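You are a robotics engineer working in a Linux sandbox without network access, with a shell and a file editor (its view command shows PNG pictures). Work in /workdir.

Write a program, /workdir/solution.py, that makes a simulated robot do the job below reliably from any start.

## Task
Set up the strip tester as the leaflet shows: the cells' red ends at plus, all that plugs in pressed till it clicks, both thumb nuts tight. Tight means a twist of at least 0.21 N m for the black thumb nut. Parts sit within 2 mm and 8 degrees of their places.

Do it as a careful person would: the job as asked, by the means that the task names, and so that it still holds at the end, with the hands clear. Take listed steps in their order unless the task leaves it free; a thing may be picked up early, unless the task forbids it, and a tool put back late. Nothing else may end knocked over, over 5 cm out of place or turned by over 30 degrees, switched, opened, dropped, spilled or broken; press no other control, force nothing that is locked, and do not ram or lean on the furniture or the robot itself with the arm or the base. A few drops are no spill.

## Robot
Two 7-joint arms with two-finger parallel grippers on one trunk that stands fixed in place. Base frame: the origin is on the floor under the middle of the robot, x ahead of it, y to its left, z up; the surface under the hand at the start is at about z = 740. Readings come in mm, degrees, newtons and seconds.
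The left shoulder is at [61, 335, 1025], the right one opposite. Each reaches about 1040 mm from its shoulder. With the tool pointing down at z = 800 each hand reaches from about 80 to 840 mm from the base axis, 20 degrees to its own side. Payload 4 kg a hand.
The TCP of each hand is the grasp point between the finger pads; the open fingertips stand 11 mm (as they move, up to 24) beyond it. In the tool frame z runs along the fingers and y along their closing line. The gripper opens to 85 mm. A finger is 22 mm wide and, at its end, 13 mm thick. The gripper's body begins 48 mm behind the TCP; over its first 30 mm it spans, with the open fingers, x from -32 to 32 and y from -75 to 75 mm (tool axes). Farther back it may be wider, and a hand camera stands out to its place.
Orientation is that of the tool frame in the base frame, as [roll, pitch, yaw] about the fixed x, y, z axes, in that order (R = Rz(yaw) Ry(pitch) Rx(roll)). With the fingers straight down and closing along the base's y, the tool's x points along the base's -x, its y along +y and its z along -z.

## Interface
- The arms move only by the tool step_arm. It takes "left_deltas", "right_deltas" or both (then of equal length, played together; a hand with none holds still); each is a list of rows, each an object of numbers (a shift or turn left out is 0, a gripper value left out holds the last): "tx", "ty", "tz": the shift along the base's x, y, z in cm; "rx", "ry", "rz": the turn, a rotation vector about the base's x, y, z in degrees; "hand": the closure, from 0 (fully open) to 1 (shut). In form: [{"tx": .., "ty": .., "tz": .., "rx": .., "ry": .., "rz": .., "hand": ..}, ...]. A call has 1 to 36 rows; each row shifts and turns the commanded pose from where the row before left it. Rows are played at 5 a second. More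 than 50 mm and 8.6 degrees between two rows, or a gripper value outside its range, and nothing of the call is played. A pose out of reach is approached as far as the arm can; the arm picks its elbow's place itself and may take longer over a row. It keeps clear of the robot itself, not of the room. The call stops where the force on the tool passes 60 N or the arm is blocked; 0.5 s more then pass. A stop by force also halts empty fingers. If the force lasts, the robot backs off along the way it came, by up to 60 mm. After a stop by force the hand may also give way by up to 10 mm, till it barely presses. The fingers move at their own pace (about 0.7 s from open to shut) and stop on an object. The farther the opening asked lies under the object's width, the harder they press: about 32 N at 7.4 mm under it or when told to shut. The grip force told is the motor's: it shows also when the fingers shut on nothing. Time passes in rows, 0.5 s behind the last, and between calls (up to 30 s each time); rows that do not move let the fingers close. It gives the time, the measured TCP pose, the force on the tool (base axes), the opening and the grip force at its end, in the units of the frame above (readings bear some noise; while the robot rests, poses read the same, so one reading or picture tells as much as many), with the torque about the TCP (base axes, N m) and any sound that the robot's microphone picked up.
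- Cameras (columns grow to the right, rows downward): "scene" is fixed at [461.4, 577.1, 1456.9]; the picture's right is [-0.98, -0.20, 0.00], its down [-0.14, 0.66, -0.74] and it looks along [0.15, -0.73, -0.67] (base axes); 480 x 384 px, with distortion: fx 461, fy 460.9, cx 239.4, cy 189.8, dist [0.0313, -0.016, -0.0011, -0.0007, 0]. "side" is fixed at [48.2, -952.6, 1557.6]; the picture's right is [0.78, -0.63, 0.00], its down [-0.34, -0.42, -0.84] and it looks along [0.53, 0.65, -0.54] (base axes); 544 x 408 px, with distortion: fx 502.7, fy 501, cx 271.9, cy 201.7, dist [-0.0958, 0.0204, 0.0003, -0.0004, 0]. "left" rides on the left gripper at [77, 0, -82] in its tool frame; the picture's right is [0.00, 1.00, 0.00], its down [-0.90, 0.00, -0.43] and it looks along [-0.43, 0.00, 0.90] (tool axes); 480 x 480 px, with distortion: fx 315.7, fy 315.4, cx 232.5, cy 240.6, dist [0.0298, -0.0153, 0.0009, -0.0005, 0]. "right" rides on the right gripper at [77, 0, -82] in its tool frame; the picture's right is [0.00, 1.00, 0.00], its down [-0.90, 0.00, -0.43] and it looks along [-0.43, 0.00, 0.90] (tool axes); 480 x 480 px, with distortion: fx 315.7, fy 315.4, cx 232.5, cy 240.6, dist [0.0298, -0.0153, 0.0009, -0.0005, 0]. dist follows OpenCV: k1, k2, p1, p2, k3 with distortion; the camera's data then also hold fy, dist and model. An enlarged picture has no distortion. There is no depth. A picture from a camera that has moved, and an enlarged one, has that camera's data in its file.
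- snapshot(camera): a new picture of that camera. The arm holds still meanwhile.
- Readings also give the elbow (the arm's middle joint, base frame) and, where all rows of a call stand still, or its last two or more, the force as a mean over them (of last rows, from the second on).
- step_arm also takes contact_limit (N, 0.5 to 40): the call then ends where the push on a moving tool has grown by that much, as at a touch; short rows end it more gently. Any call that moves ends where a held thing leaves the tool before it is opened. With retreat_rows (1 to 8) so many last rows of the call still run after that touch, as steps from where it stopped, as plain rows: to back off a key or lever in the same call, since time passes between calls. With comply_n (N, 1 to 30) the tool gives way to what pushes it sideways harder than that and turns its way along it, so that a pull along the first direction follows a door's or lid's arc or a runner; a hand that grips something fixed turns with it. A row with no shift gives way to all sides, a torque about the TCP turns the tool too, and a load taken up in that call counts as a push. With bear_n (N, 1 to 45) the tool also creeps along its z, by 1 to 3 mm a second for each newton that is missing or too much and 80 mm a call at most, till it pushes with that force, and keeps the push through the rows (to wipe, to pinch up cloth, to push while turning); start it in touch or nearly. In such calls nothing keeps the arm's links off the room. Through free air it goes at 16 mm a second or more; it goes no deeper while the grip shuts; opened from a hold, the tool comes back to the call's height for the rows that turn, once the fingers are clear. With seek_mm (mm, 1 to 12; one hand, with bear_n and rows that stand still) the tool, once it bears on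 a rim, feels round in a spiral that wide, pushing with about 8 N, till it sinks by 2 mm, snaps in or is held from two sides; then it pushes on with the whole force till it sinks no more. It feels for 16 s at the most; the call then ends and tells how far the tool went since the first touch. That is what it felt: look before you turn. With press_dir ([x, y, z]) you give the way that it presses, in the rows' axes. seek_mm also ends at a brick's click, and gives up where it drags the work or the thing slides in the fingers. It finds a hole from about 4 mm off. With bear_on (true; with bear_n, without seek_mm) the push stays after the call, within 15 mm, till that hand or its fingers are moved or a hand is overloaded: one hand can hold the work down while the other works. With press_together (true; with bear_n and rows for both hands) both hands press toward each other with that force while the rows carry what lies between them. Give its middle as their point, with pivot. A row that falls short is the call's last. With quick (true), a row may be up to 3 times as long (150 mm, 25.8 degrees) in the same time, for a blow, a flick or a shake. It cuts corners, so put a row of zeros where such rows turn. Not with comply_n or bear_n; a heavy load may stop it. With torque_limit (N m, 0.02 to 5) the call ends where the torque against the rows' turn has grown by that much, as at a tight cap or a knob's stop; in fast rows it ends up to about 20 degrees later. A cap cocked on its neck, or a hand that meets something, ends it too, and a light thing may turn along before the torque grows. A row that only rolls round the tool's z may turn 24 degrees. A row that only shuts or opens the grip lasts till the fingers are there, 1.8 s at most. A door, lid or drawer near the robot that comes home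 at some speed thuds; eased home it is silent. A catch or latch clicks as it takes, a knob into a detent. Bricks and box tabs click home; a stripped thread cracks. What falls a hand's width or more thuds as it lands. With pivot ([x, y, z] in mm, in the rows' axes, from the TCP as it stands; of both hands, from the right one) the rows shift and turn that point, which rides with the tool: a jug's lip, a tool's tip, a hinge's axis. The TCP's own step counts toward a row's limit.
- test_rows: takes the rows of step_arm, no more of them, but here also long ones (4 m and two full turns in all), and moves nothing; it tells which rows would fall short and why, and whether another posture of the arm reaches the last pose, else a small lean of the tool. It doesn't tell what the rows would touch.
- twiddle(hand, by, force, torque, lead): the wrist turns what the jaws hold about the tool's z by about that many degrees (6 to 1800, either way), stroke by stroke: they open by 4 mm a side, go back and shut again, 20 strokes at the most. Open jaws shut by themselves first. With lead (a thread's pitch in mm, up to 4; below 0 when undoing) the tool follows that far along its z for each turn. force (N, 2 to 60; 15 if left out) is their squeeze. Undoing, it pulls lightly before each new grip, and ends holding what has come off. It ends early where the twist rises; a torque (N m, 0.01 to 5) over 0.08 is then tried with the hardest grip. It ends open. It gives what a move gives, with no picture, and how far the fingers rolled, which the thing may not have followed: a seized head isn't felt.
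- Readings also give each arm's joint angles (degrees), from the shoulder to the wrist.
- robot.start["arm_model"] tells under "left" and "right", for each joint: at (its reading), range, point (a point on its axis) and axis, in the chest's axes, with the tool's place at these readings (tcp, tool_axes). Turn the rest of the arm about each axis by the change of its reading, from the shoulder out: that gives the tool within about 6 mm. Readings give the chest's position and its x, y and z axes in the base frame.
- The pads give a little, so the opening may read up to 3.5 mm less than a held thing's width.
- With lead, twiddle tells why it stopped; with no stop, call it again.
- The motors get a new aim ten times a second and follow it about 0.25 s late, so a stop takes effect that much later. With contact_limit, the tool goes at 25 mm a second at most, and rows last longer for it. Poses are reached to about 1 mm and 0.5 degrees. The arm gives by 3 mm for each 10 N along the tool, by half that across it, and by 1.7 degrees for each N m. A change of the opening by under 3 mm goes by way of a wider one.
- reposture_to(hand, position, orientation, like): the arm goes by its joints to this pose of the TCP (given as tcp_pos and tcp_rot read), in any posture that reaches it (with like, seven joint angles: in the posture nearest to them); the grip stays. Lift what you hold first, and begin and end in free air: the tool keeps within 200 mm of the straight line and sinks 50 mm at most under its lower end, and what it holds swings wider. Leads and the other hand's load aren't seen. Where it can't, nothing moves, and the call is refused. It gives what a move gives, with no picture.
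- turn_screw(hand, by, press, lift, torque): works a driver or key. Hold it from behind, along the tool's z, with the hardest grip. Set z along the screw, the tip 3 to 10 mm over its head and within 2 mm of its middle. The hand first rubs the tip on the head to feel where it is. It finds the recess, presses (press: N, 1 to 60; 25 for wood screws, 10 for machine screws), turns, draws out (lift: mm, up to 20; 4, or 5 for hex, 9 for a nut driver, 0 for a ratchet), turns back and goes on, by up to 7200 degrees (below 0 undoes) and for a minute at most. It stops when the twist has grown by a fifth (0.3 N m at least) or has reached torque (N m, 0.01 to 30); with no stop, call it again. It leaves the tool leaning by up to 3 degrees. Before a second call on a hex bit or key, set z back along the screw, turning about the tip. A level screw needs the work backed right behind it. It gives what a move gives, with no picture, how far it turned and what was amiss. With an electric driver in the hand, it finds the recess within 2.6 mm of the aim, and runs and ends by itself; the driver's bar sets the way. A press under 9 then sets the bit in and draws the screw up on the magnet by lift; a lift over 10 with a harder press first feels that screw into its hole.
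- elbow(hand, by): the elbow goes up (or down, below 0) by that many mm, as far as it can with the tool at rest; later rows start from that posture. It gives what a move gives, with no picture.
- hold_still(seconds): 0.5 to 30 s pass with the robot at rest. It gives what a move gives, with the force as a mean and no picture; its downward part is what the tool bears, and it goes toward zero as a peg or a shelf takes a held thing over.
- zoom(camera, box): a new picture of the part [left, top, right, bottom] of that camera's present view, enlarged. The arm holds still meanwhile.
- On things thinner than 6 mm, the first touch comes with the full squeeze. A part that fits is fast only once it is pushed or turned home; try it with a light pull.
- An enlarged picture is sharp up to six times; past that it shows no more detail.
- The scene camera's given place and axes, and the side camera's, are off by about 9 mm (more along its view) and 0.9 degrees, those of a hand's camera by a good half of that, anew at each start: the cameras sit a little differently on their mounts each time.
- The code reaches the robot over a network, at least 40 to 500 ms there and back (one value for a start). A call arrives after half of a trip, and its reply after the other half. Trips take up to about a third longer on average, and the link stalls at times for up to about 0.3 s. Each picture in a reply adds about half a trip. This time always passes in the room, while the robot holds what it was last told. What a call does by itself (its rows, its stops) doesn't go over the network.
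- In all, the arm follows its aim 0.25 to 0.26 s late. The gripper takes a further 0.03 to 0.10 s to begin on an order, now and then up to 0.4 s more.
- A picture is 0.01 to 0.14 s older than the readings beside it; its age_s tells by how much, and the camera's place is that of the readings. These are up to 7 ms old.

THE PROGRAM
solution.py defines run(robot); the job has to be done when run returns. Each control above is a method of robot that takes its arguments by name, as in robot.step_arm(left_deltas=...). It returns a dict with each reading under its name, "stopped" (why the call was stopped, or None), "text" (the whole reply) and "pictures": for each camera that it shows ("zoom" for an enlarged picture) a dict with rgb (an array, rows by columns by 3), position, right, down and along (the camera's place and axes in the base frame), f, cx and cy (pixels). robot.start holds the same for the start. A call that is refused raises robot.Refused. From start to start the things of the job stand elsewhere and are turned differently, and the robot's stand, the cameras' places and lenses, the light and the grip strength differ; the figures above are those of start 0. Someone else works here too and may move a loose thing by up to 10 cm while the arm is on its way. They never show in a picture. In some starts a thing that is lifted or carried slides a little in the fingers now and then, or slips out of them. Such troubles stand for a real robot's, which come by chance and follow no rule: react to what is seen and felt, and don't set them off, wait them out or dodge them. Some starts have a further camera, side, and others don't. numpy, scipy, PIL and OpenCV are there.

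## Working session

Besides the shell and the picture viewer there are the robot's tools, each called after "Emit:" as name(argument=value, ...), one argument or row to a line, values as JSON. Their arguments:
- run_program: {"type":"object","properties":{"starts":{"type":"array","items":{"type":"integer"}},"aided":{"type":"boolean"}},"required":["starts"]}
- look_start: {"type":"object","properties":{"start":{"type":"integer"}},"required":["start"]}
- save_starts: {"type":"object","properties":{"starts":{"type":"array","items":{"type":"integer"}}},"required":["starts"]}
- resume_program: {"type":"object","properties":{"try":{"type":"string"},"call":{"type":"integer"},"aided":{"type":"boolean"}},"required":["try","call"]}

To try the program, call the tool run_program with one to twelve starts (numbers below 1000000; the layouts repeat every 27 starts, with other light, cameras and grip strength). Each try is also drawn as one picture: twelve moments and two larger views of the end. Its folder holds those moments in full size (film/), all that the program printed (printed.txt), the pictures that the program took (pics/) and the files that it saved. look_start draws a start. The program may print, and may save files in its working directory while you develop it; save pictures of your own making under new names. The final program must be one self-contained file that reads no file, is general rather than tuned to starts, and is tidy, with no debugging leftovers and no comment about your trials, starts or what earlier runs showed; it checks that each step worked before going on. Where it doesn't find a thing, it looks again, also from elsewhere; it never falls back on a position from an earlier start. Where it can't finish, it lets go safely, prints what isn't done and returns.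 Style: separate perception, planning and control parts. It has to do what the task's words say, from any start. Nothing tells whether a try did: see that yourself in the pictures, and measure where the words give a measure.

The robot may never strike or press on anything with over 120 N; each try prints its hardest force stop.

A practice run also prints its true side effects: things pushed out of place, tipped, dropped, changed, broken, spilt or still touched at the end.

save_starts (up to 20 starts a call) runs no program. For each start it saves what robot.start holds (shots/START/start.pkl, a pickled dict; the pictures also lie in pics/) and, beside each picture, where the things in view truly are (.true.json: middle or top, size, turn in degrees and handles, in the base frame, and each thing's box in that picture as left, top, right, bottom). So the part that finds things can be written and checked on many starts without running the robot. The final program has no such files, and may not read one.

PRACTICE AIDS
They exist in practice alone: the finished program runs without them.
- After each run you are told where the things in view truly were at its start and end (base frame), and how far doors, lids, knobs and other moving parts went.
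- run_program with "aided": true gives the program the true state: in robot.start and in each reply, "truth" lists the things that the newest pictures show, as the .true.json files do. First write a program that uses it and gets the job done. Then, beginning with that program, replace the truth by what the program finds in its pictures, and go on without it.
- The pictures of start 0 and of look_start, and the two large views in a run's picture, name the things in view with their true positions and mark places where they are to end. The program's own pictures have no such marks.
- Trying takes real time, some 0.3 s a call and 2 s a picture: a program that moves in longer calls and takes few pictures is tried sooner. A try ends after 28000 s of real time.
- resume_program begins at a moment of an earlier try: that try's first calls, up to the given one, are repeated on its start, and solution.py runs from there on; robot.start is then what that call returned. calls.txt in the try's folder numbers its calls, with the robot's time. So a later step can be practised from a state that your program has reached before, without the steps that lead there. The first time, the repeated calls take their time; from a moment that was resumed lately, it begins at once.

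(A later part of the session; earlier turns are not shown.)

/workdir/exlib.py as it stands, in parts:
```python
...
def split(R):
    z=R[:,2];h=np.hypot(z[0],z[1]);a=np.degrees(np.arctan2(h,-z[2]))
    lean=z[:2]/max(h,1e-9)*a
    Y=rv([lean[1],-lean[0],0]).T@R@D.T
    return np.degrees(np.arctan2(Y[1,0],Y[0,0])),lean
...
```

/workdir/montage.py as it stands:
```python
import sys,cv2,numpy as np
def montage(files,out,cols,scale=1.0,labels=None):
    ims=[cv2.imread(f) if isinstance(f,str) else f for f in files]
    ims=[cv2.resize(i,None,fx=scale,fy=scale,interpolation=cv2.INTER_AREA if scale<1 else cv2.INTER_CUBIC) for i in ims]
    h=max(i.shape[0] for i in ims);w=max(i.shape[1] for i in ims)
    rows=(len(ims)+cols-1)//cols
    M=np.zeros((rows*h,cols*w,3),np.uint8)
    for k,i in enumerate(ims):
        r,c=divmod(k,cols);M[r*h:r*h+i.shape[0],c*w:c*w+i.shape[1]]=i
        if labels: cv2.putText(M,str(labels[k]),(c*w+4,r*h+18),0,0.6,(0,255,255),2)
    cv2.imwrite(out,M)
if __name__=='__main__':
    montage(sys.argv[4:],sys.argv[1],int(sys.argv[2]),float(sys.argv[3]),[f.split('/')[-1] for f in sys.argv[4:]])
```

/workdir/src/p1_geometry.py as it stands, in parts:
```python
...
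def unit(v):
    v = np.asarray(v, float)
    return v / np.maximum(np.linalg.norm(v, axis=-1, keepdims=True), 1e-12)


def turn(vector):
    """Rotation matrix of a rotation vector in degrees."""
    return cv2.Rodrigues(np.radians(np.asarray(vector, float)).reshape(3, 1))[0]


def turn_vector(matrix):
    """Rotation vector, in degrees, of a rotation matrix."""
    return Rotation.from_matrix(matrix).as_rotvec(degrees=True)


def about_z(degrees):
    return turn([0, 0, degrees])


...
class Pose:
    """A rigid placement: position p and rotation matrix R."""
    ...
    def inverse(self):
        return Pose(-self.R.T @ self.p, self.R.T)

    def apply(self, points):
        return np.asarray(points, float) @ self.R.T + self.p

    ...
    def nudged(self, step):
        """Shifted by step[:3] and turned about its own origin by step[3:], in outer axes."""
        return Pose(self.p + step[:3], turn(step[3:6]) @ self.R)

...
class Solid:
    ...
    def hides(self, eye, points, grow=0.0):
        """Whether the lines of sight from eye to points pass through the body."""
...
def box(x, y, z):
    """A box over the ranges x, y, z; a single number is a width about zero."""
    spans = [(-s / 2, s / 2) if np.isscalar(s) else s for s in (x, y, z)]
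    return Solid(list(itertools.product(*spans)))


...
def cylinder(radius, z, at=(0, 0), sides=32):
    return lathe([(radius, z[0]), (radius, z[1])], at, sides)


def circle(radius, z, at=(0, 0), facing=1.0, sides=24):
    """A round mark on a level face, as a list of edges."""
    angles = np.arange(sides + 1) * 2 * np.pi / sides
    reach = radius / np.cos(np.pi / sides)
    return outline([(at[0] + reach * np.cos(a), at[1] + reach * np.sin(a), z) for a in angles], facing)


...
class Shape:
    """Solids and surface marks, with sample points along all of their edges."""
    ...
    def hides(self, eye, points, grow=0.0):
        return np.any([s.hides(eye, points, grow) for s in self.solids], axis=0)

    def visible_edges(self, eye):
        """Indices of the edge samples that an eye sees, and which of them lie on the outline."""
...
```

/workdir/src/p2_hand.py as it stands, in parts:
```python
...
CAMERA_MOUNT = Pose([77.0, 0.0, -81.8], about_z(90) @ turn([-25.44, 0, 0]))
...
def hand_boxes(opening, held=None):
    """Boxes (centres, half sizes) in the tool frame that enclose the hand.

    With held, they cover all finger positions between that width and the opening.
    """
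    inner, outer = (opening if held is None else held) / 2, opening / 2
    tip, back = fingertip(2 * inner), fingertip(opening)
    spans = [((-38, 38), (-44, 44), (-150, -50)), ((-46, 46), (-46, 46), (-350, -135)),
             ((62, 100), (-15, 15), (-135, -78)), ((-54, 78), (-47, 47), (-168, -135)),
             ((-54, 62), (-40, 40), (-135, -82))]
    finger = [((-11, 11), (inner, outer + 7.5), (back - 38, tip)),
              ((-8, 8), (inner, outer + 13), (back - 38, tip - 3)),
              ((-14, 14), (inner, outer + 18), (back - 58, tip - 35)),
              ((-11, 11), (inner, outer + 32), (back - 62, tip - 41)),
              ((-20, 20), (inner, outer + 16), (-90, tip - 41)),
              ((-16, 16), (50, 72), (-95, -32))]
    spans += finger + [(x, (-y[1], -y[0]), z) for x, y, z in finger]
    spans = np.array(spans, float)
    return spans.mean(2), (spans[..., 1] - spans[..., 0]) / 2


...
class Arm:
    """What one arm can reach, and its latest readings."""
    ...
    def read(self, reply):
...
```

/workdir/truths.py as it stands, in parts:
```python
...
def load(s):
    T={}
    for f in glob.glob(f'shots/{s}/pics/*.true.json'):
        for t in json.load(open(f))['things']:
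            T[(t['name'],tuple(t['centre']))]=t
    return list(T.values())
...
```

View /workdir/v/a.png

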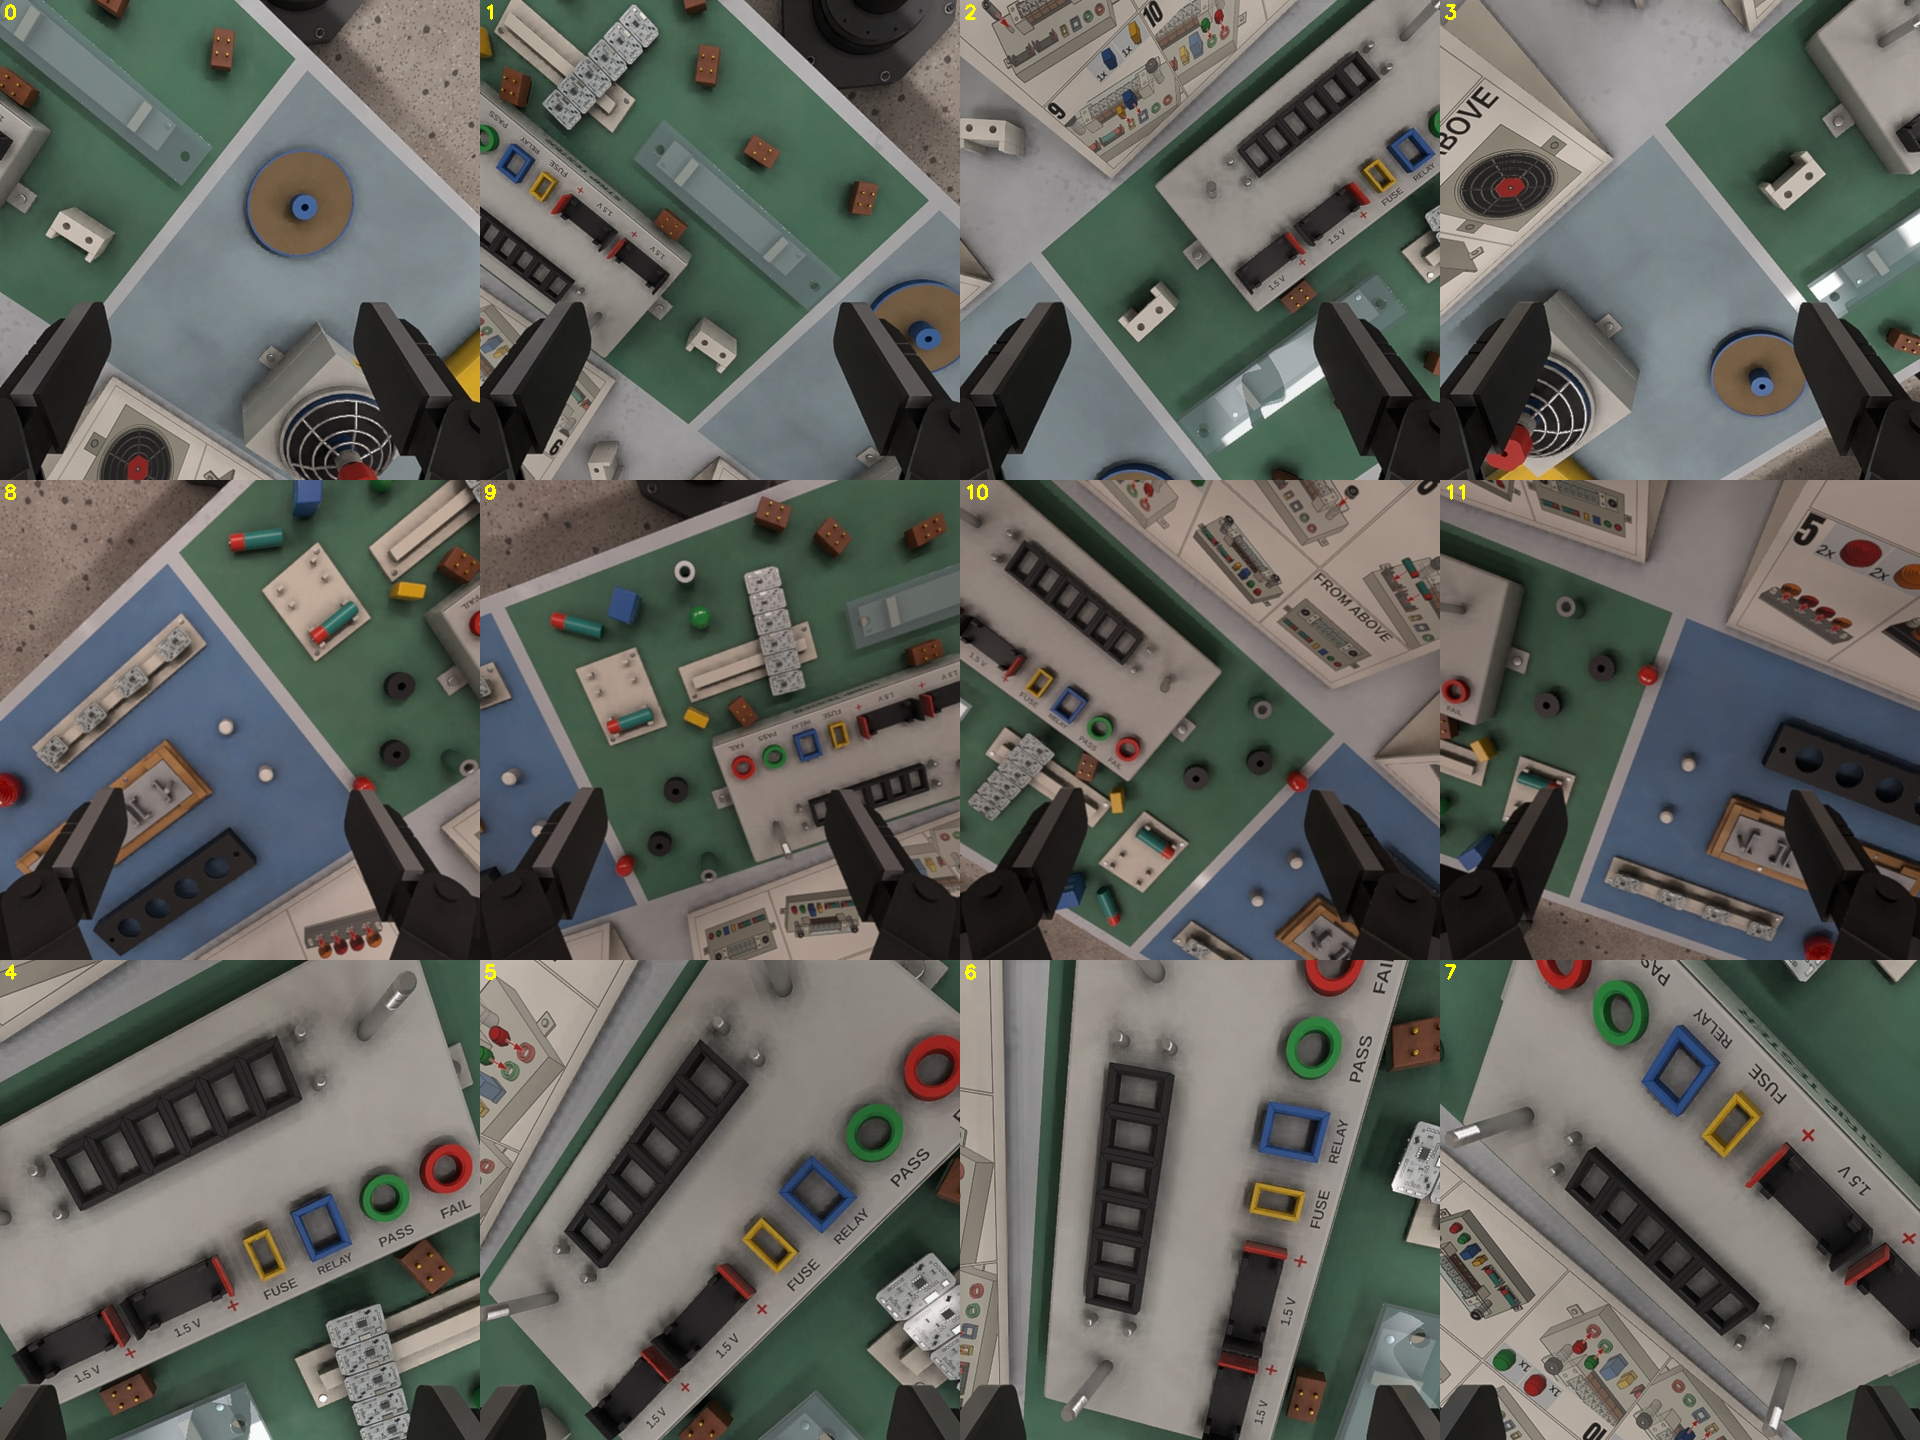

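```bash
cd /workdir; cat > src/p4_vision.py <<'E'
# ======================================================================================
# Perception: pictures and the fitting of shapes to them
# ======================================================================================

class View:
    """One picture, with the camera that took it. arm is the arm that carries the camera."""

    def __init__(self, picture, arm=None):
        self.rgb = picture["rgb"]
        axes = np.array([picture["right"], picture["down"], picture["along"]], float).T
        self.told = Pose(picture["position"], Rotation.from_matrix(axes).as_matrix())
        self.told_focal = np.array([picture["f"], picture.get("fy", picture["f"])], float)
        self.centre = np.array([picture["cx"], picture["cy"]], float)
        self.radial = picture.get("dist", (0.0, 0.0))[:2]
        self.size = np.array(self.rgb.shape[1::-1])
        self.arm = arm
        self.tool = self.told @ CAMERA_MOUNT.inverse()
        self.opening = arm.opening if arm else None
        self.cache = {}

    @property
    def pose(self):
        return self.tool @ self.arm.camera if self.arm else self.told

    @property
    def focal(self):
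        return self.told_focal * (self.arm.focal_scale if self.arm else 1.0)

    def project(self, points):
        q = self.pose.local(points)
        flat = q[..., :2] / np.maximum(q[..., 2:], 1e-3)
        square = np.minimum((flat ** 2).sum(-1, keepdims=True), 1.5)
        return flat * (1 + self.radial[0] * square + self.radial[1] * square ** 2) * self.focal + self.centre

    def ray(self, pixels):
        flat = (np.asarray(pixels, float) - self.centre) / self.focal
        return np.concatenate([flat, np.ones_like(flat[..., :1])], -1) @ self.pose.R.T

    def on_level(self, pixels, z):
        ray = self.ray(pixels)
        return self.pose.p + ray * (z - self.pose.p[2]) / np.minimum(ray[..., 2:], -1e-6)

    def scale(self, points):
        """Pixels per millimetre at these points."""
        return self.focal[0] / np.maximum(self.pose.local(points)[..., 2], 1.0)

    def sample(self, image, pixels, interpolation=cv2.INTER_LINEAR):
        grid = np.clip(pixels, -9, 9999).astype(np.float32)
        if grid.ndim == 2:
            return cv2.remap(image, grid[None], None, interpolation)[0] if len(grid) else image[0, :0]
        return cv2.remap(image, grid, None, interpolation)

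    def remember(self, key, make):
        if key not in self.cache:
            self.cache[key] = make()
        return self.cache[key]

    @property
    def clear(self):
        """Mask of the pixels that the camera's own fingers leave free."""
        def make():
            mask = np.ones(self.rgb.shape[:2], np.uint8)
            for centre, half in zip(*hand_boxes(self.opening)) if self.arm else ():
                if centre[2] > -70:
                    corners = centre + (half + 0.4) * np.array(list(itertools.product((-1, 1), repeat=3)))
                    hull = cv2.convexHull(np.clip(self.project(self.tool.apply(corners)), -3e4, 3e4).astype(np.int32))
                    cv2.fillConvexPoly(mask, hull, 0)
            mask[:2] = mask[-2:] = mask[:, :2] = mask[:, -2:] = 0
            return mask
        return self.remember("clear", make)

    def shows(self, points):
        return self.sample(self.clear, self.project(points), cv2.INTER_NEAREST) > 0

    @property
    def channels(self):
        """Brightness and two colour differences, lightly smoothed."""
        def make():
            r, g, b = np.moveaxis(self.rgb.astype(np.float32), 2, 0)
            return cv2.GaussianBlur(np.dstack([(r + g + b) / 3, r - g, (r + g) / 2 - b]), (0, 0), 0.8)
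        return self.remember("channels", make)


class Edges:
    """The edges of a shape that should show in a view, and the picture's edges found beside them."""

    def __init__(self, view, shape, pose, blockers=(), outline_only=False):
        self.view = view
        eye = view.pose.p
        index, rim = shape.visible_edges(pose.local(eye))
        if outline_only:
            index, rim = index[rim], rim[rim]
        points = pose.apply(shape.points[index])
        keep = view.shows(points)
        for other, place in blockers:
            sight = unit(pose.apply(shape.centre) - eye)
            offset = place.apply(other.centre) - eye
            if np.linalg.norm(np.cross(offset, sight)) < other.radius + shape.radius:
                keep &= ~other.hides(place.local(eye), place.local(points), -0.2)
        index, points = index[keep], points[keep]
        self.rim, self.local = rim[keep], shape.points[index]
        self.pixels, self.scale = view.project(points), view.scale(points)
        self.along = unit(view.project(points + 0.1 * shape.tangents[index] @ pose.R.T) - self.pixels)
        across = self.along[:, ::-1] * [-1, 1]
        outward = view.project(points + 0.1 * (shape.one + shape.other)[index] @ pose.R.T) - self.pixels
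        self.across = across * np.where((across * outward).sum(1) < 0, -1, 1)[:, None]
        self.offset = np.zeros(len(index))
        self.found = np.zeros(len(index), bool)

    def search(self, reach, likeness=None):
        """Find the picture's edge within reach (mm) of each sample.

        With likeness, an image that is high on the thing, only its falling edges count.
        """
        if not len(self.local):
            return self
        width = max(reach * self.scale.mean(), 1.2)
        stride = max(width / 14, 1.0)
        steps = np.arange(-int(width / stride) - 3, int(width / stride) + 4) * stride
        line = self.pixels[:, None] + self.across[:, None] * steps[:, None]
        image = self.view.channels if likeness is None else likeness
        profile = np.mean([self.view.sample(image, line + k * self.along[:, None]) for k in (-1.5, 0, 1.5)], 0)
        change = profile[:, 2:] - profile[:, :-2]
        if likeness is None:
            strength = np.linalg.norm(change, axis=2) / (profile[..., 0].mean(1, keepdims=True) + 40)
            least = 0.025
        else:
            strength, least = -change, 0.08
        free = self.view.sample(self.view.clear, line, cv2.INTER_NEAREST)
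        strength = strength * free[:, 2:] * free[:, :-2]
        middle, places = strength[:, 1:-1], steps[2:-2]
        peaks = (middle >= strength[:, 2:]) & (middle > strength[:, :-2]) & (middle > least)
        merit = peaks * np.sqrt(np.maximum(middle, 0)) * np.exp(-0.5 * (places / (0.7 * width)) ** 2)
        best, rows = merit.argmax(1), np.arange(len(merit))
        before, at, after = (strength[rows, best + k] for k in range(3))
        fraction = 0.5 * (before - after) / np.minimum(before - 2 * at + after, -1e-9)
        self.offset = places[best] + stride * np.clip(fraction, -0.5, 0.5)
        self.found = merit.max(1) > 0
        return self

    def planes(self):
        """The found samples, and normals (camera axes) of the planes of sight through their edges."""
        across = self.across[self.found]
        hit = self.pixels[self.found] + across * self.offset[self.found, None]
        depth = -(across * (hit - self.view.centre)).sum(1)
        return self.local[self.found], unit(np.c_[across * self.view.focal, depth])

    def matched(self, tolerance):
        return self.found & (np.abs(self.offset) < np.maximum(tolerance * self.scale, 0.9))


def fit_pose(shape, pose, views, spread, reaches, axes=np.eye(3), blockers=(), likeness=None):
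    """Move a shape until its edges lie on those of the pictures.

    spread holds how far the pose may be off: three shifts (mm) and three turns (degrees) along axes.
    """
    spread = np.asarray(spread, float) + 1e-4
    basis = np.kron(np.eye(2), axes)
    moved = np.zeros(6)
    for reach in reaches:
        points, normals, eyes = [np.zeros((0, 3))], [np.zeros((0, 3))], [np.zeros((0, 3))]
        for view in views:
            edges = Edges(view, shape, pose, blockers, likeness is not None)
            local, normal = edges.search(reach, likeness and likeness(view)).planes()
            points.append(local)
            normals.append(normal @ view.pose.R.T)
            eyes.append(np.tile(view.pose.p, (len(local), 1)))
        points, normals, eyes = map(np.vstack, (points, normals, eyes))
        if len(points) < 8:
            break
        for _ in range(4):
            world = pose.apply(points)
            error = ((world - eyes) * normals).sum(1)
            slope = np.c_[normals, np.radians(np.cross(world - pose.p, normals))] @ basis
            weight = 1 / (1 + (error / (0.35 * reach)) ** 2) ** 2 / (0.3 + 0.4 * reach) ** 2
            step = -np.linalg.solve(slope.T @ (slope * weight[:, None]) + np.diag(spread ** -2),
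                                    slope.T @ (weight * error) + moved * spread ** -2)
            moved += step
            pose = pose.nudged(basis @ step)
    return pose


def edge_support(shape, pose, views, blockers=(), tolerance=0.5):
    """Share of a shape's edges that the pictures bear out, and the number of samples tested."""
    hits = count = 0.0
    for view in views:
        edges = Edges(view, shape, pose, blockers).search(2 * tolerance)
        weight = np.where(edges.rim, 1.0, 0.6)
        hits += weight[edges.matched(tolerance)].sum()
        count += weight.sum()
    return hits / max(count, 1.0), count
E
cat > src/p5_tester.py <<'E'
def level_grid(xs, ys, z):
    x, y = np.meshgrid(xs, ys, indexing="ij")
    return np.dstack([x, y, np.full_like(x, z)])


def spot_tester(view, xs, ys, headings):
    """Best match of the tester's row of coloured sockets in a view: (score, pose)."""
    cell = xs[1] - xs[0]
    r, g, b = np.moveaxis(view.sample(view.rgb, view.project(level_grid(xs, ys, DECK + 6))).astype(np.float32), 2, 0)
    total = r + g + b + 30
    tints = {"red lamp": 5 * (r - np.maximum(g, b)), "green lamp": 8 * (g - np.maximum(r, b)),
             "relay": 8 * (b - np.maximum(r, g)), "fuse": 6 * (np.minimum(r, g) - b)}
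    tints = {k: cv2.GaussianBlur(np.clip(t / total, 0, 1), (0, 0), 7 / cell) for k, t in tints.items()}
    best = (0.0, None)
    for heading in headings:
        score = 1.0
        for name, tint in tints.items():
            dx, dy, _ = about_z(heading) @ [*SOCKETS[name], 0] / cell
            score = score * cv2.warpAffine(tint, np.array([[1, 0, -dy], [0, 1, -dx]]), tint.shape[::-1])
        i, j = np.unravel_index(score.argmax(), score.shape)
        if score[i, j] ** 0.25 > best[0]:
            best = (score[i, j] ** 0.25, Pose([xs[i], ys[j], DECK], about_z(heading)))
    return best


def rough_tester(views):
    """The tester's pose to a few centimetres, or None."""
    xs, ys = np.arange(250.0, 1000, 3), np.arange(-500.0, 500, 3)
    spots = sorted((spot_tester(v, xs, ys, range(-40, 41, 5)) for v in views), key=lambda s: -s[0])
    spots = [pose for score, pose in spots if score > 0.45]
    if not spots:
        return None
    spots = max(([q for q in spots if np.linalg.norm(q.p - p.p) < 60] for p in spots), key=len)
    return Pose(np.median([p.p for p in spots], 0), about_z(np.median([p.heading for p in spots])))


def calibrate(views, guess):
    """Find how the hand cameras sit on their mounts, and the tester's pose, from views of the tester.

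    Gives that pose and the median misfit of the edges in mm.
    """
    arms = list(dict.fromkeys(v.arm for v in views))
    span = np.arange(-50.0, 50)
    seen = []
    for view in views:
        score, pose = spot_tester(view, guess.p[0] + span, guess.p[1] + span, guess.heading + np.arange(-8, 9, 2))
        if score > 0.4:
            pose = fit_pose(TESTER_MARKS, pose, [view], [5, 5, 5, 1, 1, 3], (5, 4, 3, 2, 1.5, 1))
            if edge_support(TESTER_MARKS, pose, [view])[0] > 0.6:
                seen.append((view, pose))
    if any(sum(v.arm is arm for v, _ in seen) < 3 for arm in arms):
        return None, np.inf
    spread = np.r_[np.tile([4, 4, 6, 0.5, 0.5, 0.5, FOCAL_SPREAD], len(arms)), 50, 50, 1.0, 10]
    numbers = np.zeros(len(spread))

    def adopt(numbers):
        for arm, own in zip(arms, numbers[:-4].reshape(-1, 7)):
            arm.camera, arm.focal_scale = CAMERA_MOUNT @ Pose(own[:3], turn(own[3:6])), 1 + own[6] / 100
        return guess.nudged([*numbers[-4:-1], 0, 0, numbers[-1]])

    def misfit(numbers):
        tester = adopt(numbers)
        errors = [(e.view.pose.local(tester.apply(points)) * normals).sum(1)
                  for e in edges for points, normals in [e.planes()]]
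        return np.r_[np.concatenate(errors), 0.6 * numbers / spread]

    for reach in (1.0, 1.0, 0.7):
        edges = [Edges(view, TESTER_MARKS, pose).search(reach) for view, pose in seen]
        numbers = least_squares(misfit, numbers, x_scale=spread).x
        result = least_squares(misfit, numbers, x_scale=spread, loss="soft_l1", f_scale=0.25)
        numbers = result.x
        tester = adopt(numbers)
        seen = [(v, fit_pose(TESTER_MARKS, tester, [v], [0.5, 0.5, 0.5, 0.1, 0.1, 0.1], (1.5, 1))) for v, _ in seen]
    for view in views:
        view.cache.pop("clear", None)
    return tester, float(np.median(np.abs(result.fun)))
E
cat > src/p3_kit.py <<'E'
TABLE = 740.0
DECK = TABLE + 34.0
FOCAL_SPREAD=1.0
SOCKETS = {"fuse": (-44, -14), "relay": (-44, -47), "green lamp": (-44, -83), "red lamp": (-44, -117)}
def around(at, x, y, z):
    return box((at[0] - x / 2, at[0] + x / 2), (at[1] - y / 2, at[1] + y / 2), z)
MARK_SOLIDS=[around((34.2,0),31.3,126,(0,7.3)),around(SOCKETS['fuse'],24.6,14.5,(0,7.3)),around(SOCKETS['relay'],28.7,22.5,(0,7.3)),cylinder(11.95,(0,7.3),SOCKETS['green lamp']),cylinder(11.95,(0,7.3),SOCKETS['red lamp']),
   around((-44,10.6),21.8,3,(0,15)),around((-44,76.6),21.8,3,(0,15))]
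TESTER_MARKS=Shape(MARK_SOLIDS,creases=False)
E
cat > dev.py <<'E'
import pickle,json,glob,time,os
for _p in os.environ.get('PARTS','p0_head p1_geometry p2_hand p3_kit p4_vision p5_tester').split(): exec(compile(open(f'src/{_p}.py').read(),f'src/{_p}.py','exec'))
from montage import montage
np.set_printoptions(suppress=True,precision=2,linewidth=170)
TESTERS={int(k):v for k,v in json.load(open('tester.json')).items()}
def load_survey(d):
    s=int(d.split('start')[-1].strip('/'))%27;st=pickle.load(open(f'shots/{s}/start.pkl','rb'));arms={n:Arm(n,st) for n in('left','right')}
    L=pickle.load(open(d+'/log.pkl','rb'));V=[]
    for l in L:
        v=View(l['pic'],arms[l['hand']]);v.tag=l['tag'];v.l=l;v.opening=l.get('w',85);V.append(v)
    return s,st,arms,V
def overlay(v,items,z=1,gamma=.75,crop=None):
    im=cv2.resize((255*(v.rgb[:,:,::-1]/255.)**gamma).astype('u1'),None,fx=z,fy=z,interpolation=cv2.INTER_CUBIC).copy()
    for sh,pose in items:
        e=Edges(v,sh,pose).search(1);m=e.matched(.5)
        for u,k in zip(e.pixels,m): cv2.circle(im,(int((u[0]+.5)*z*16-8),int((u[1]+.5)*z*16-8)),12,(0,255,255) if k else (255,0,255),-1,cv2.LINE_AA,4)
    return im
E
cat > t_cal.py <<'E'
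exec(open('dev.py').read())
for d in sorted(glob.glob('runs/007*')):
    s,st,arms,V=load_survey(d);t0=time.time()
    g=rough_tester([View(p) for p in st['pictures'].values()]);t1=time.time()
    T,m=calibrate([v for v in V if v.tag=='cal'],g)
    print(s,g.p,g.heading,T.p-[*TESTERS[s],774],round(T.heading,3),round(m,3),round(t1-t0,1),round(time.time()-t1,1))
    for a in arms.values():
        e=CAMERA_MOUNT.inverse()@a.camera;print('   ',e.p,turn_vector(e.R),round(a.focal_scale,4),np.array([fit_pose(TESTER_MARKS,T,[v],[3,3,0,0,0,0],(1.5,1,.7)).p[:2]-T.p[:2] for v in V if v.arm is a and v.tag=='cal']).ravel(),np.array([v.tool.p-v.l['p'] for v in V if v.arm is a]).mean(0),np.array([v.tool.p-v.l['p'] for v in V if v.arm is a]).std(0))
E
python3 t_cal.py
```

```text
Traceback (most recent call last):
  File "/workdir/t_cal.py", line 6, in <module>
    print(s,g.p,g.heading,T.p-[*TESTERS[s],774],round(T.heading,3),round(m,3),round(t1-t0,1),round(time.time()-t1,1))
                          ^^^
AttributeError: 'NoneType' object has no attribute 'p'
```

```bash
cd /workdir && ls -la . src runs && cat build.py dev.py && cat src/p0_head.py src/p1_geometry.py
```

```text
.:
total 104
drwxr-xr-x  8 agent agent  4096 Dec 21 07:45 .
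drwxr-xr-x 22 root  root   4096 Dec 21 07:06 ..
-rw-r--r--  1 agent agent   209 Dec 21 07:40 build.py
-rw-r--r--  1 agent agent  1110 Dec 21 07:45 dev.py
-rw-r--r--  1 agent agent  3183 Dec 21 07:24 exlib.py
-rw-r--r--  1 agent agent   756 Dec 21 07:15 montage.py
drwxr-xr-x  2 agent agent  4096 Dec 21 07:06 pics
drwxr-xr-x 10 agent agent  4096 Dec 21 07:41 runs
drwxr-xr-x 32 agent agent  4096 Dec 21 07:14 shots
-rw-r--r--  1 agent agent 16353 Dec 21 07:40 solution.py
drwxr-xr-x  2 agent agent  4096 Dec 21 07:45 src
drwxr-xr-x  3 agent agent  4096 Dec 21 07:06 start0
-rw-r--r--  1 agent agent  3036 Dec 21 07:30 t_ba.py
-rw-r--r--  1 agent agent   745 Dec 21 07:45 t_cal.py
-rw-r--r--  1 agent agent  1754 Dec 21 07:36 t_find.py
-rw-r--r--  1 agent agent  3667 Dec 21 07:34 t_fit.py
-rw-r--r--  1 agent agent  3785 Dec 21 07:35 t_fit2.py
-rw-r--r--  1 agent agent  1268 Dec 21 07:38 t_grip.py
-rw-r--r--  1 agent agent  1023 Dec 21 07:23 t_kin.py
-rw-r--r--  1 agent agent  1400 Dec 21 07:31 t_or.py
-rw-r--r--  1 agent agent   468 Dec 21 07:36 tester.json
-rw-r--r--  1 agent agent   809 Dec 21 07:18 truths.py
drwxr-xr-x  2 agent agent  4096 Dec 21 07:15 v

runs:
total 40
drwxr-xr-x 10 agent agent 4096 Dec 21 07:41 .
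drwxr-xr-x  8 agent agent 4096 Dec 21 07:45 ..
drwxr-xr-x  4 agent agent 4096 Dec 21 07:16 003_start0
drwxr-xr-x  4 agent agent 4096 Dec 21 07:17 004_start0
drwxr-xr-x  4 agent agent 4096 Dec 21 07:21 005_start0
drwxr-xr-x  4 agent agent 4096 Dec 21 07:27 006_start4
drwxr-xr-x  4 agent agent 4096 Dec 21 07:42 007_start0
drwxr-xr-x  4 agent agent 4096 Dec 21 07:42 007_start1
drwxr-xr-x  4 agent agent 4096 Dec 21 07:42 007_start11
drwxr-xr-x  4 agent agent 4096 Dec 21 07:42 007_start6

src:
total 52
drwxr-xr-x 2 agent agent 4096 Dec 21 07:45 .
drwxr-xr-x 8 agent agent 4096 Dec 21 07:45 ..
-rw-r--r-- 1 agent agent  199 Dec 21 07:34 p0_head.py
-rw-r--r-- 1 agent agent 6998 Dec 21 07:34 p1_geometry.py
-rw-r--r-- 1 agent agent 5885 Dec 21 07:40 p2_hand.py
-rw-r--r-- 1 agent agent  600 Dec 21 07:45 p3_kit.py
-rw-r--r-- 1 agent agent 9286 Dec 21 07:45 p4_vision.py
-rw-r--r-- 1 agent agent 3757 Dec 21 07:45 p5_tester.py
-rw-r--r-- 1 agent agent 3267 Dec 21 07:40 x_survey.py
import sys
def build(parts,out='solution.py'):
    open(out,'w').write('\n\n'.join(open(p if '/' in p else f'src/{p}.py').read().rstrip('\n')+'\n' for p in parts))
if __name__=='__main__': build(sys.argv[1:])
import pickle,json,glob,time,os
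for _p in os.environ.get('PARTS','p0_head p1_geometry p2_hand p3_kit p4_vision p5_tester').split(): exec(compile(open(f'src/{_p}.py').read(),f'src/{_p}.py','exec'))
from montage import montage
np.set_printoptions(suppress=True,precision=2,linewidth=170)
TESTERS={int(k):v for k,v in json.load(open('tester.json')).items()}
def load_survey(d):
    s=int(d.split('start')[-1].strip('/'))%27;st=pickle.load(open(f'shots/{s}/start.pkl','rb'));arms={n:Arm(n,st) for n in('left','right')}
    L=pickle.load(open(d+'/log.pkl','rb'));V=[]
    for l in L:
        v=View(l['pic'],arms[l['hand']]);v.tag=l['tag'];v.l=l;v.opening=l.get('w',85);V.append(v)
    return s,st,arms,V
def overlay(v,items,z=1,gamma=.75,crop=None):
    im=cv2.resize((255*(v.rgb[:,:,::-1]/255.)**gamma).astype('u1'),None,fx=z,fy=z,interpolation=cv2.INTER_CUBIC).copy()
    for sh,pose in items:
        e=Edges(v,sh,pose).search(1);m=e.matched(.5)
        for u,k in zip(e.pixels,m): cv2.circle(im,(int((u[0]+.5)*z*16-8),int((u[1]+.5)*z*16-8)),12,(0,255,255) if k else (255,0,255),-1,cv2.LINE_AA,4)
    return im
import itertools

import cv2
import numpy as np
from scipy import ndimage
from scipy.optimize import least_squares
from scipy.spatial import ConvexHull
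from scipy.spatial.transform import Rotation


# ======================================================================================
# Geometry
# ======================================================================================

UP = np.array([0.0, 0.0, 1.0])


def unit(v):
    v = np.asarray(v, float)
    return v / np.maximum(np.linalg.norm(v, axis=-1, keepdims=True), 1e-12)


def turn(vector):
    """Rotation matrix of a rotation vector in degrees."""
    return cv2.Rodrigues(np.radians(np.asarray(vector, float)).reshape(3, 1))[0]


def turn_vector(matrix):
    """Rotation vector, in degrees, of a rotation matrix."""
    return Rotation.from_matrix(matrix).as_rotvec(degrees=True)


def about_z(degrees):
    return turn([0, 0, degrees])


def turn_between(a, b):
    """The shortest rotation that takes direction a to direction b."""
    axis = np.cross(a, b)
    angle = np.degrees(np.arctan2(np.linalg.norm(axis), np.dot(a, b)))
    if np.linalg.norm(axis) < 1e-9:
        axis = np.cross(a, np.eye(3)[np.argmin(np.abs(a))])
    return turn(unit(axis) * angle)


def angle_between(a, b):
    return np.degrees(np.arccos(np.clip(np.dot(unit(a), unit(b)), -1, 1)))


def wrap(degrees):
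    return (degrees + 180.0) % 360.0 - 180.0


class Pose:
    """A rigid placement: position p and rotation matrix R."""

    def __init__(self, p=(0, 0, 0), R=None):
        self.p = np.array(p, float)
        self.R = np.eye(3) if R is None else np.array(R, float)

    def __matmul__(self, other):
        return Pose(self.p + self.R @ other.p, self.R @ other.R)

    def inverse(self):
        return Pose(-self.R.T @ self.p, self.R.T)

    def apply(self, points):
        return np.asarray(points, float) @ self.R.T + self.p

    def local(self, points):
        return (np.asarray(points, float) - self.p) @ self.R

    def shifted(self, by):
        return Pose(self.p + by, self.R)

    def raised(self, by):
        return Pose(self.p + by * UP, self.R)

    def nudged(self, step):
        """Shifted by step[:3] and turned about its own origin by step[3:], in outer axes."""
        return Pose(self.p + step[:3], turn(step[3:6]) @ self.R)

    @property
    def heading(self):
        return np.degrees(np.arctan2(self.R[1, 0], self.R[0, 0]))

    @property
    def tilt(self):
        return angle_between(self.R[:, 2], UP)


class Solid:
    """A convex body, given by its corners."""

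    def __init__(self, corners):
        self.corners = np.asarray(corners, float)
        hull = ConvexHull(self.corners)
        planes, face_of = np.unique(np.round(hull.equations, 4) + 0.0, axis=0, return_inverse=True)
        self.normals, self.offsets = planes[:, :3], planes[:, 3]
        self.edges = []
        for i, (triangle, around) in enumerate(zip(hull.simplices, hull.neighbors)):
            for k, j in enumerate(around):
                if i < j and self.normals[face_of[i]] @ self.normals[face_of[j]] < 0.9999:
                    a, b = self.corners[np.delete(triangle, k)]
                    self.edges.append((a, b, self.normals[face_of[i]], self.normals[face_of[j]]))
        self.centre = (self.corners.min(0) + self.corners.max(0)) / 2
        self.radius = np.linalg.norm(self.corners - self.centre, axis=1).max()

    def distance(self, points):
        """Lower bound of the distance of points to the body; negative inside."""
        return (points @ self.normals.T + self.offsets).max(-1)

    def hides(self, eye, points, grow=0.0):
        """Whether the lines of sight from eye to points pass through the body."""
        at_eye = self.normals @ eye + self.offsets - grow
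        slope = (points - eye) @ self.normals.T
        with np.errstate(divide="ignore", invalid="ignore"):
            crossing = -at_eye / slope
        enter = np.where(slope < 0, crossing, 0.0).max(1)
        leave = np.where(slope > 0, crossing, 1.0).min(1)
        return np.maximum(enter, 0.0) < np.minimum(leave, 1.0)


def box(x, y, z):
    """A box over the ranges x, y, z; a single number is a width about zero."""
    spans = [(-s / 2, s / 2) if np.isscalar(s) else s for s in (x, y, z)]
    return Solid(list(itertools.product(*spans)))


def lathe(profile, at=(0, 0), sides=32):
    """A body of revolution about an upright axis, from (radius, height) pairs."""
    angles = np.arange(sides) * 2 * np.pi / sides
    return Solid([(at[0] + r * np.cos(a), at[1] + r * np.sin(a), z) for r, z in profile for a in angles])


def cylinder(radius, z, at=(0, 0), sides=32):
    return lathe([(radius, z[0]), (radius, z[1])], at, sides)


def circle(radius, z, at=(0, 0), facing=1.0, sides=24):
    """A round mark on a level face, as a list of edges."""
    angles = np.arange(sides + 1) * 2 * np.pi / sides
    reach = radius / np.cos(np.pi / sides)
    return outline([(at[0] + reach * np.cos(a), at[1] + reach * np.sin(a), z) for a in angles], facing)


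def outline(points, facing=1.0):
    """A line drawn on a level face, as a list of edges."""
    points = np.asarray(points, float)
    return [(a, b, facing * UP, facing * UP) for a, b in zip(points[:-1], points[1:])]


class Shape:
    """Solids and surface marks, with sample points along all of their edges."""

    def __init__(self, solids, marks=(), spacing=1.5, creases=True):
        self.solids = list(solids)
        self.corners = np.vstack([s.corners for s in self.solids])
        self.centre = (self.corners.min(0) + self.corners.max(0)) / 2
        self.radius = np.linalg.norm(self.corners - self.centre, axis=1).max()
        rows = []
        for owner, edges in [*enumerate(s.edges for s in self.solids), (-1, marks)]:
            for a, b, one, other in edges:
                count = max(1, int(round(np.linalg.norm(b - a) / spacing)))
                inner = owner < 0 or (creases and one @ other < 0.8)
                for t in (np.arange(count) + 0.5) / count:
                    rows.append([*(a + t * (b - a)), *unit(b - a), *one, *other, inner, owner])
        rows = np.array(rows)
        for k, solid in enumerate(self.solids):
            lifted = rows[:, :3] + 0.05 * UP
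            rows = rows[(rows[:, 13] == k) | (rows[:, 13] < 0) | (solid.distance(lifted) > 0.01)]
        self.points, self.tangents, self.one, self.other = (rows[:, k:k + 3] for k in (0, 3, 6, 9))
        self.inner, self.owner = rows[:, 12] > 0, rows[:, 13].astype(int)

    def distance(self, points):
        return np.min([s.distance(points) for s in self.solids], axis=0)

    def hides(self, eye, points, grow=0.0):
        return np.any([s.hides(eye, points, grow) for s in self.solids], axis=0)

    def visible_edges(self, eye):
        """Indices of the edge samples that an eye sees, and which of them lie on the outline."""
        sight = unit(eye - self.points)
        one, other = (self.one * sight).sum(1), (self.other * sight).sum(1)
        rim = one * other < 0
        seen = np.flatnonzero(rim | (self.inner & (np.minimum(one, other) > 0.15)))
        seen = seen[~self.hides(eye, self.points[seen], -0.1)]
        return seen, rim[seen]
```

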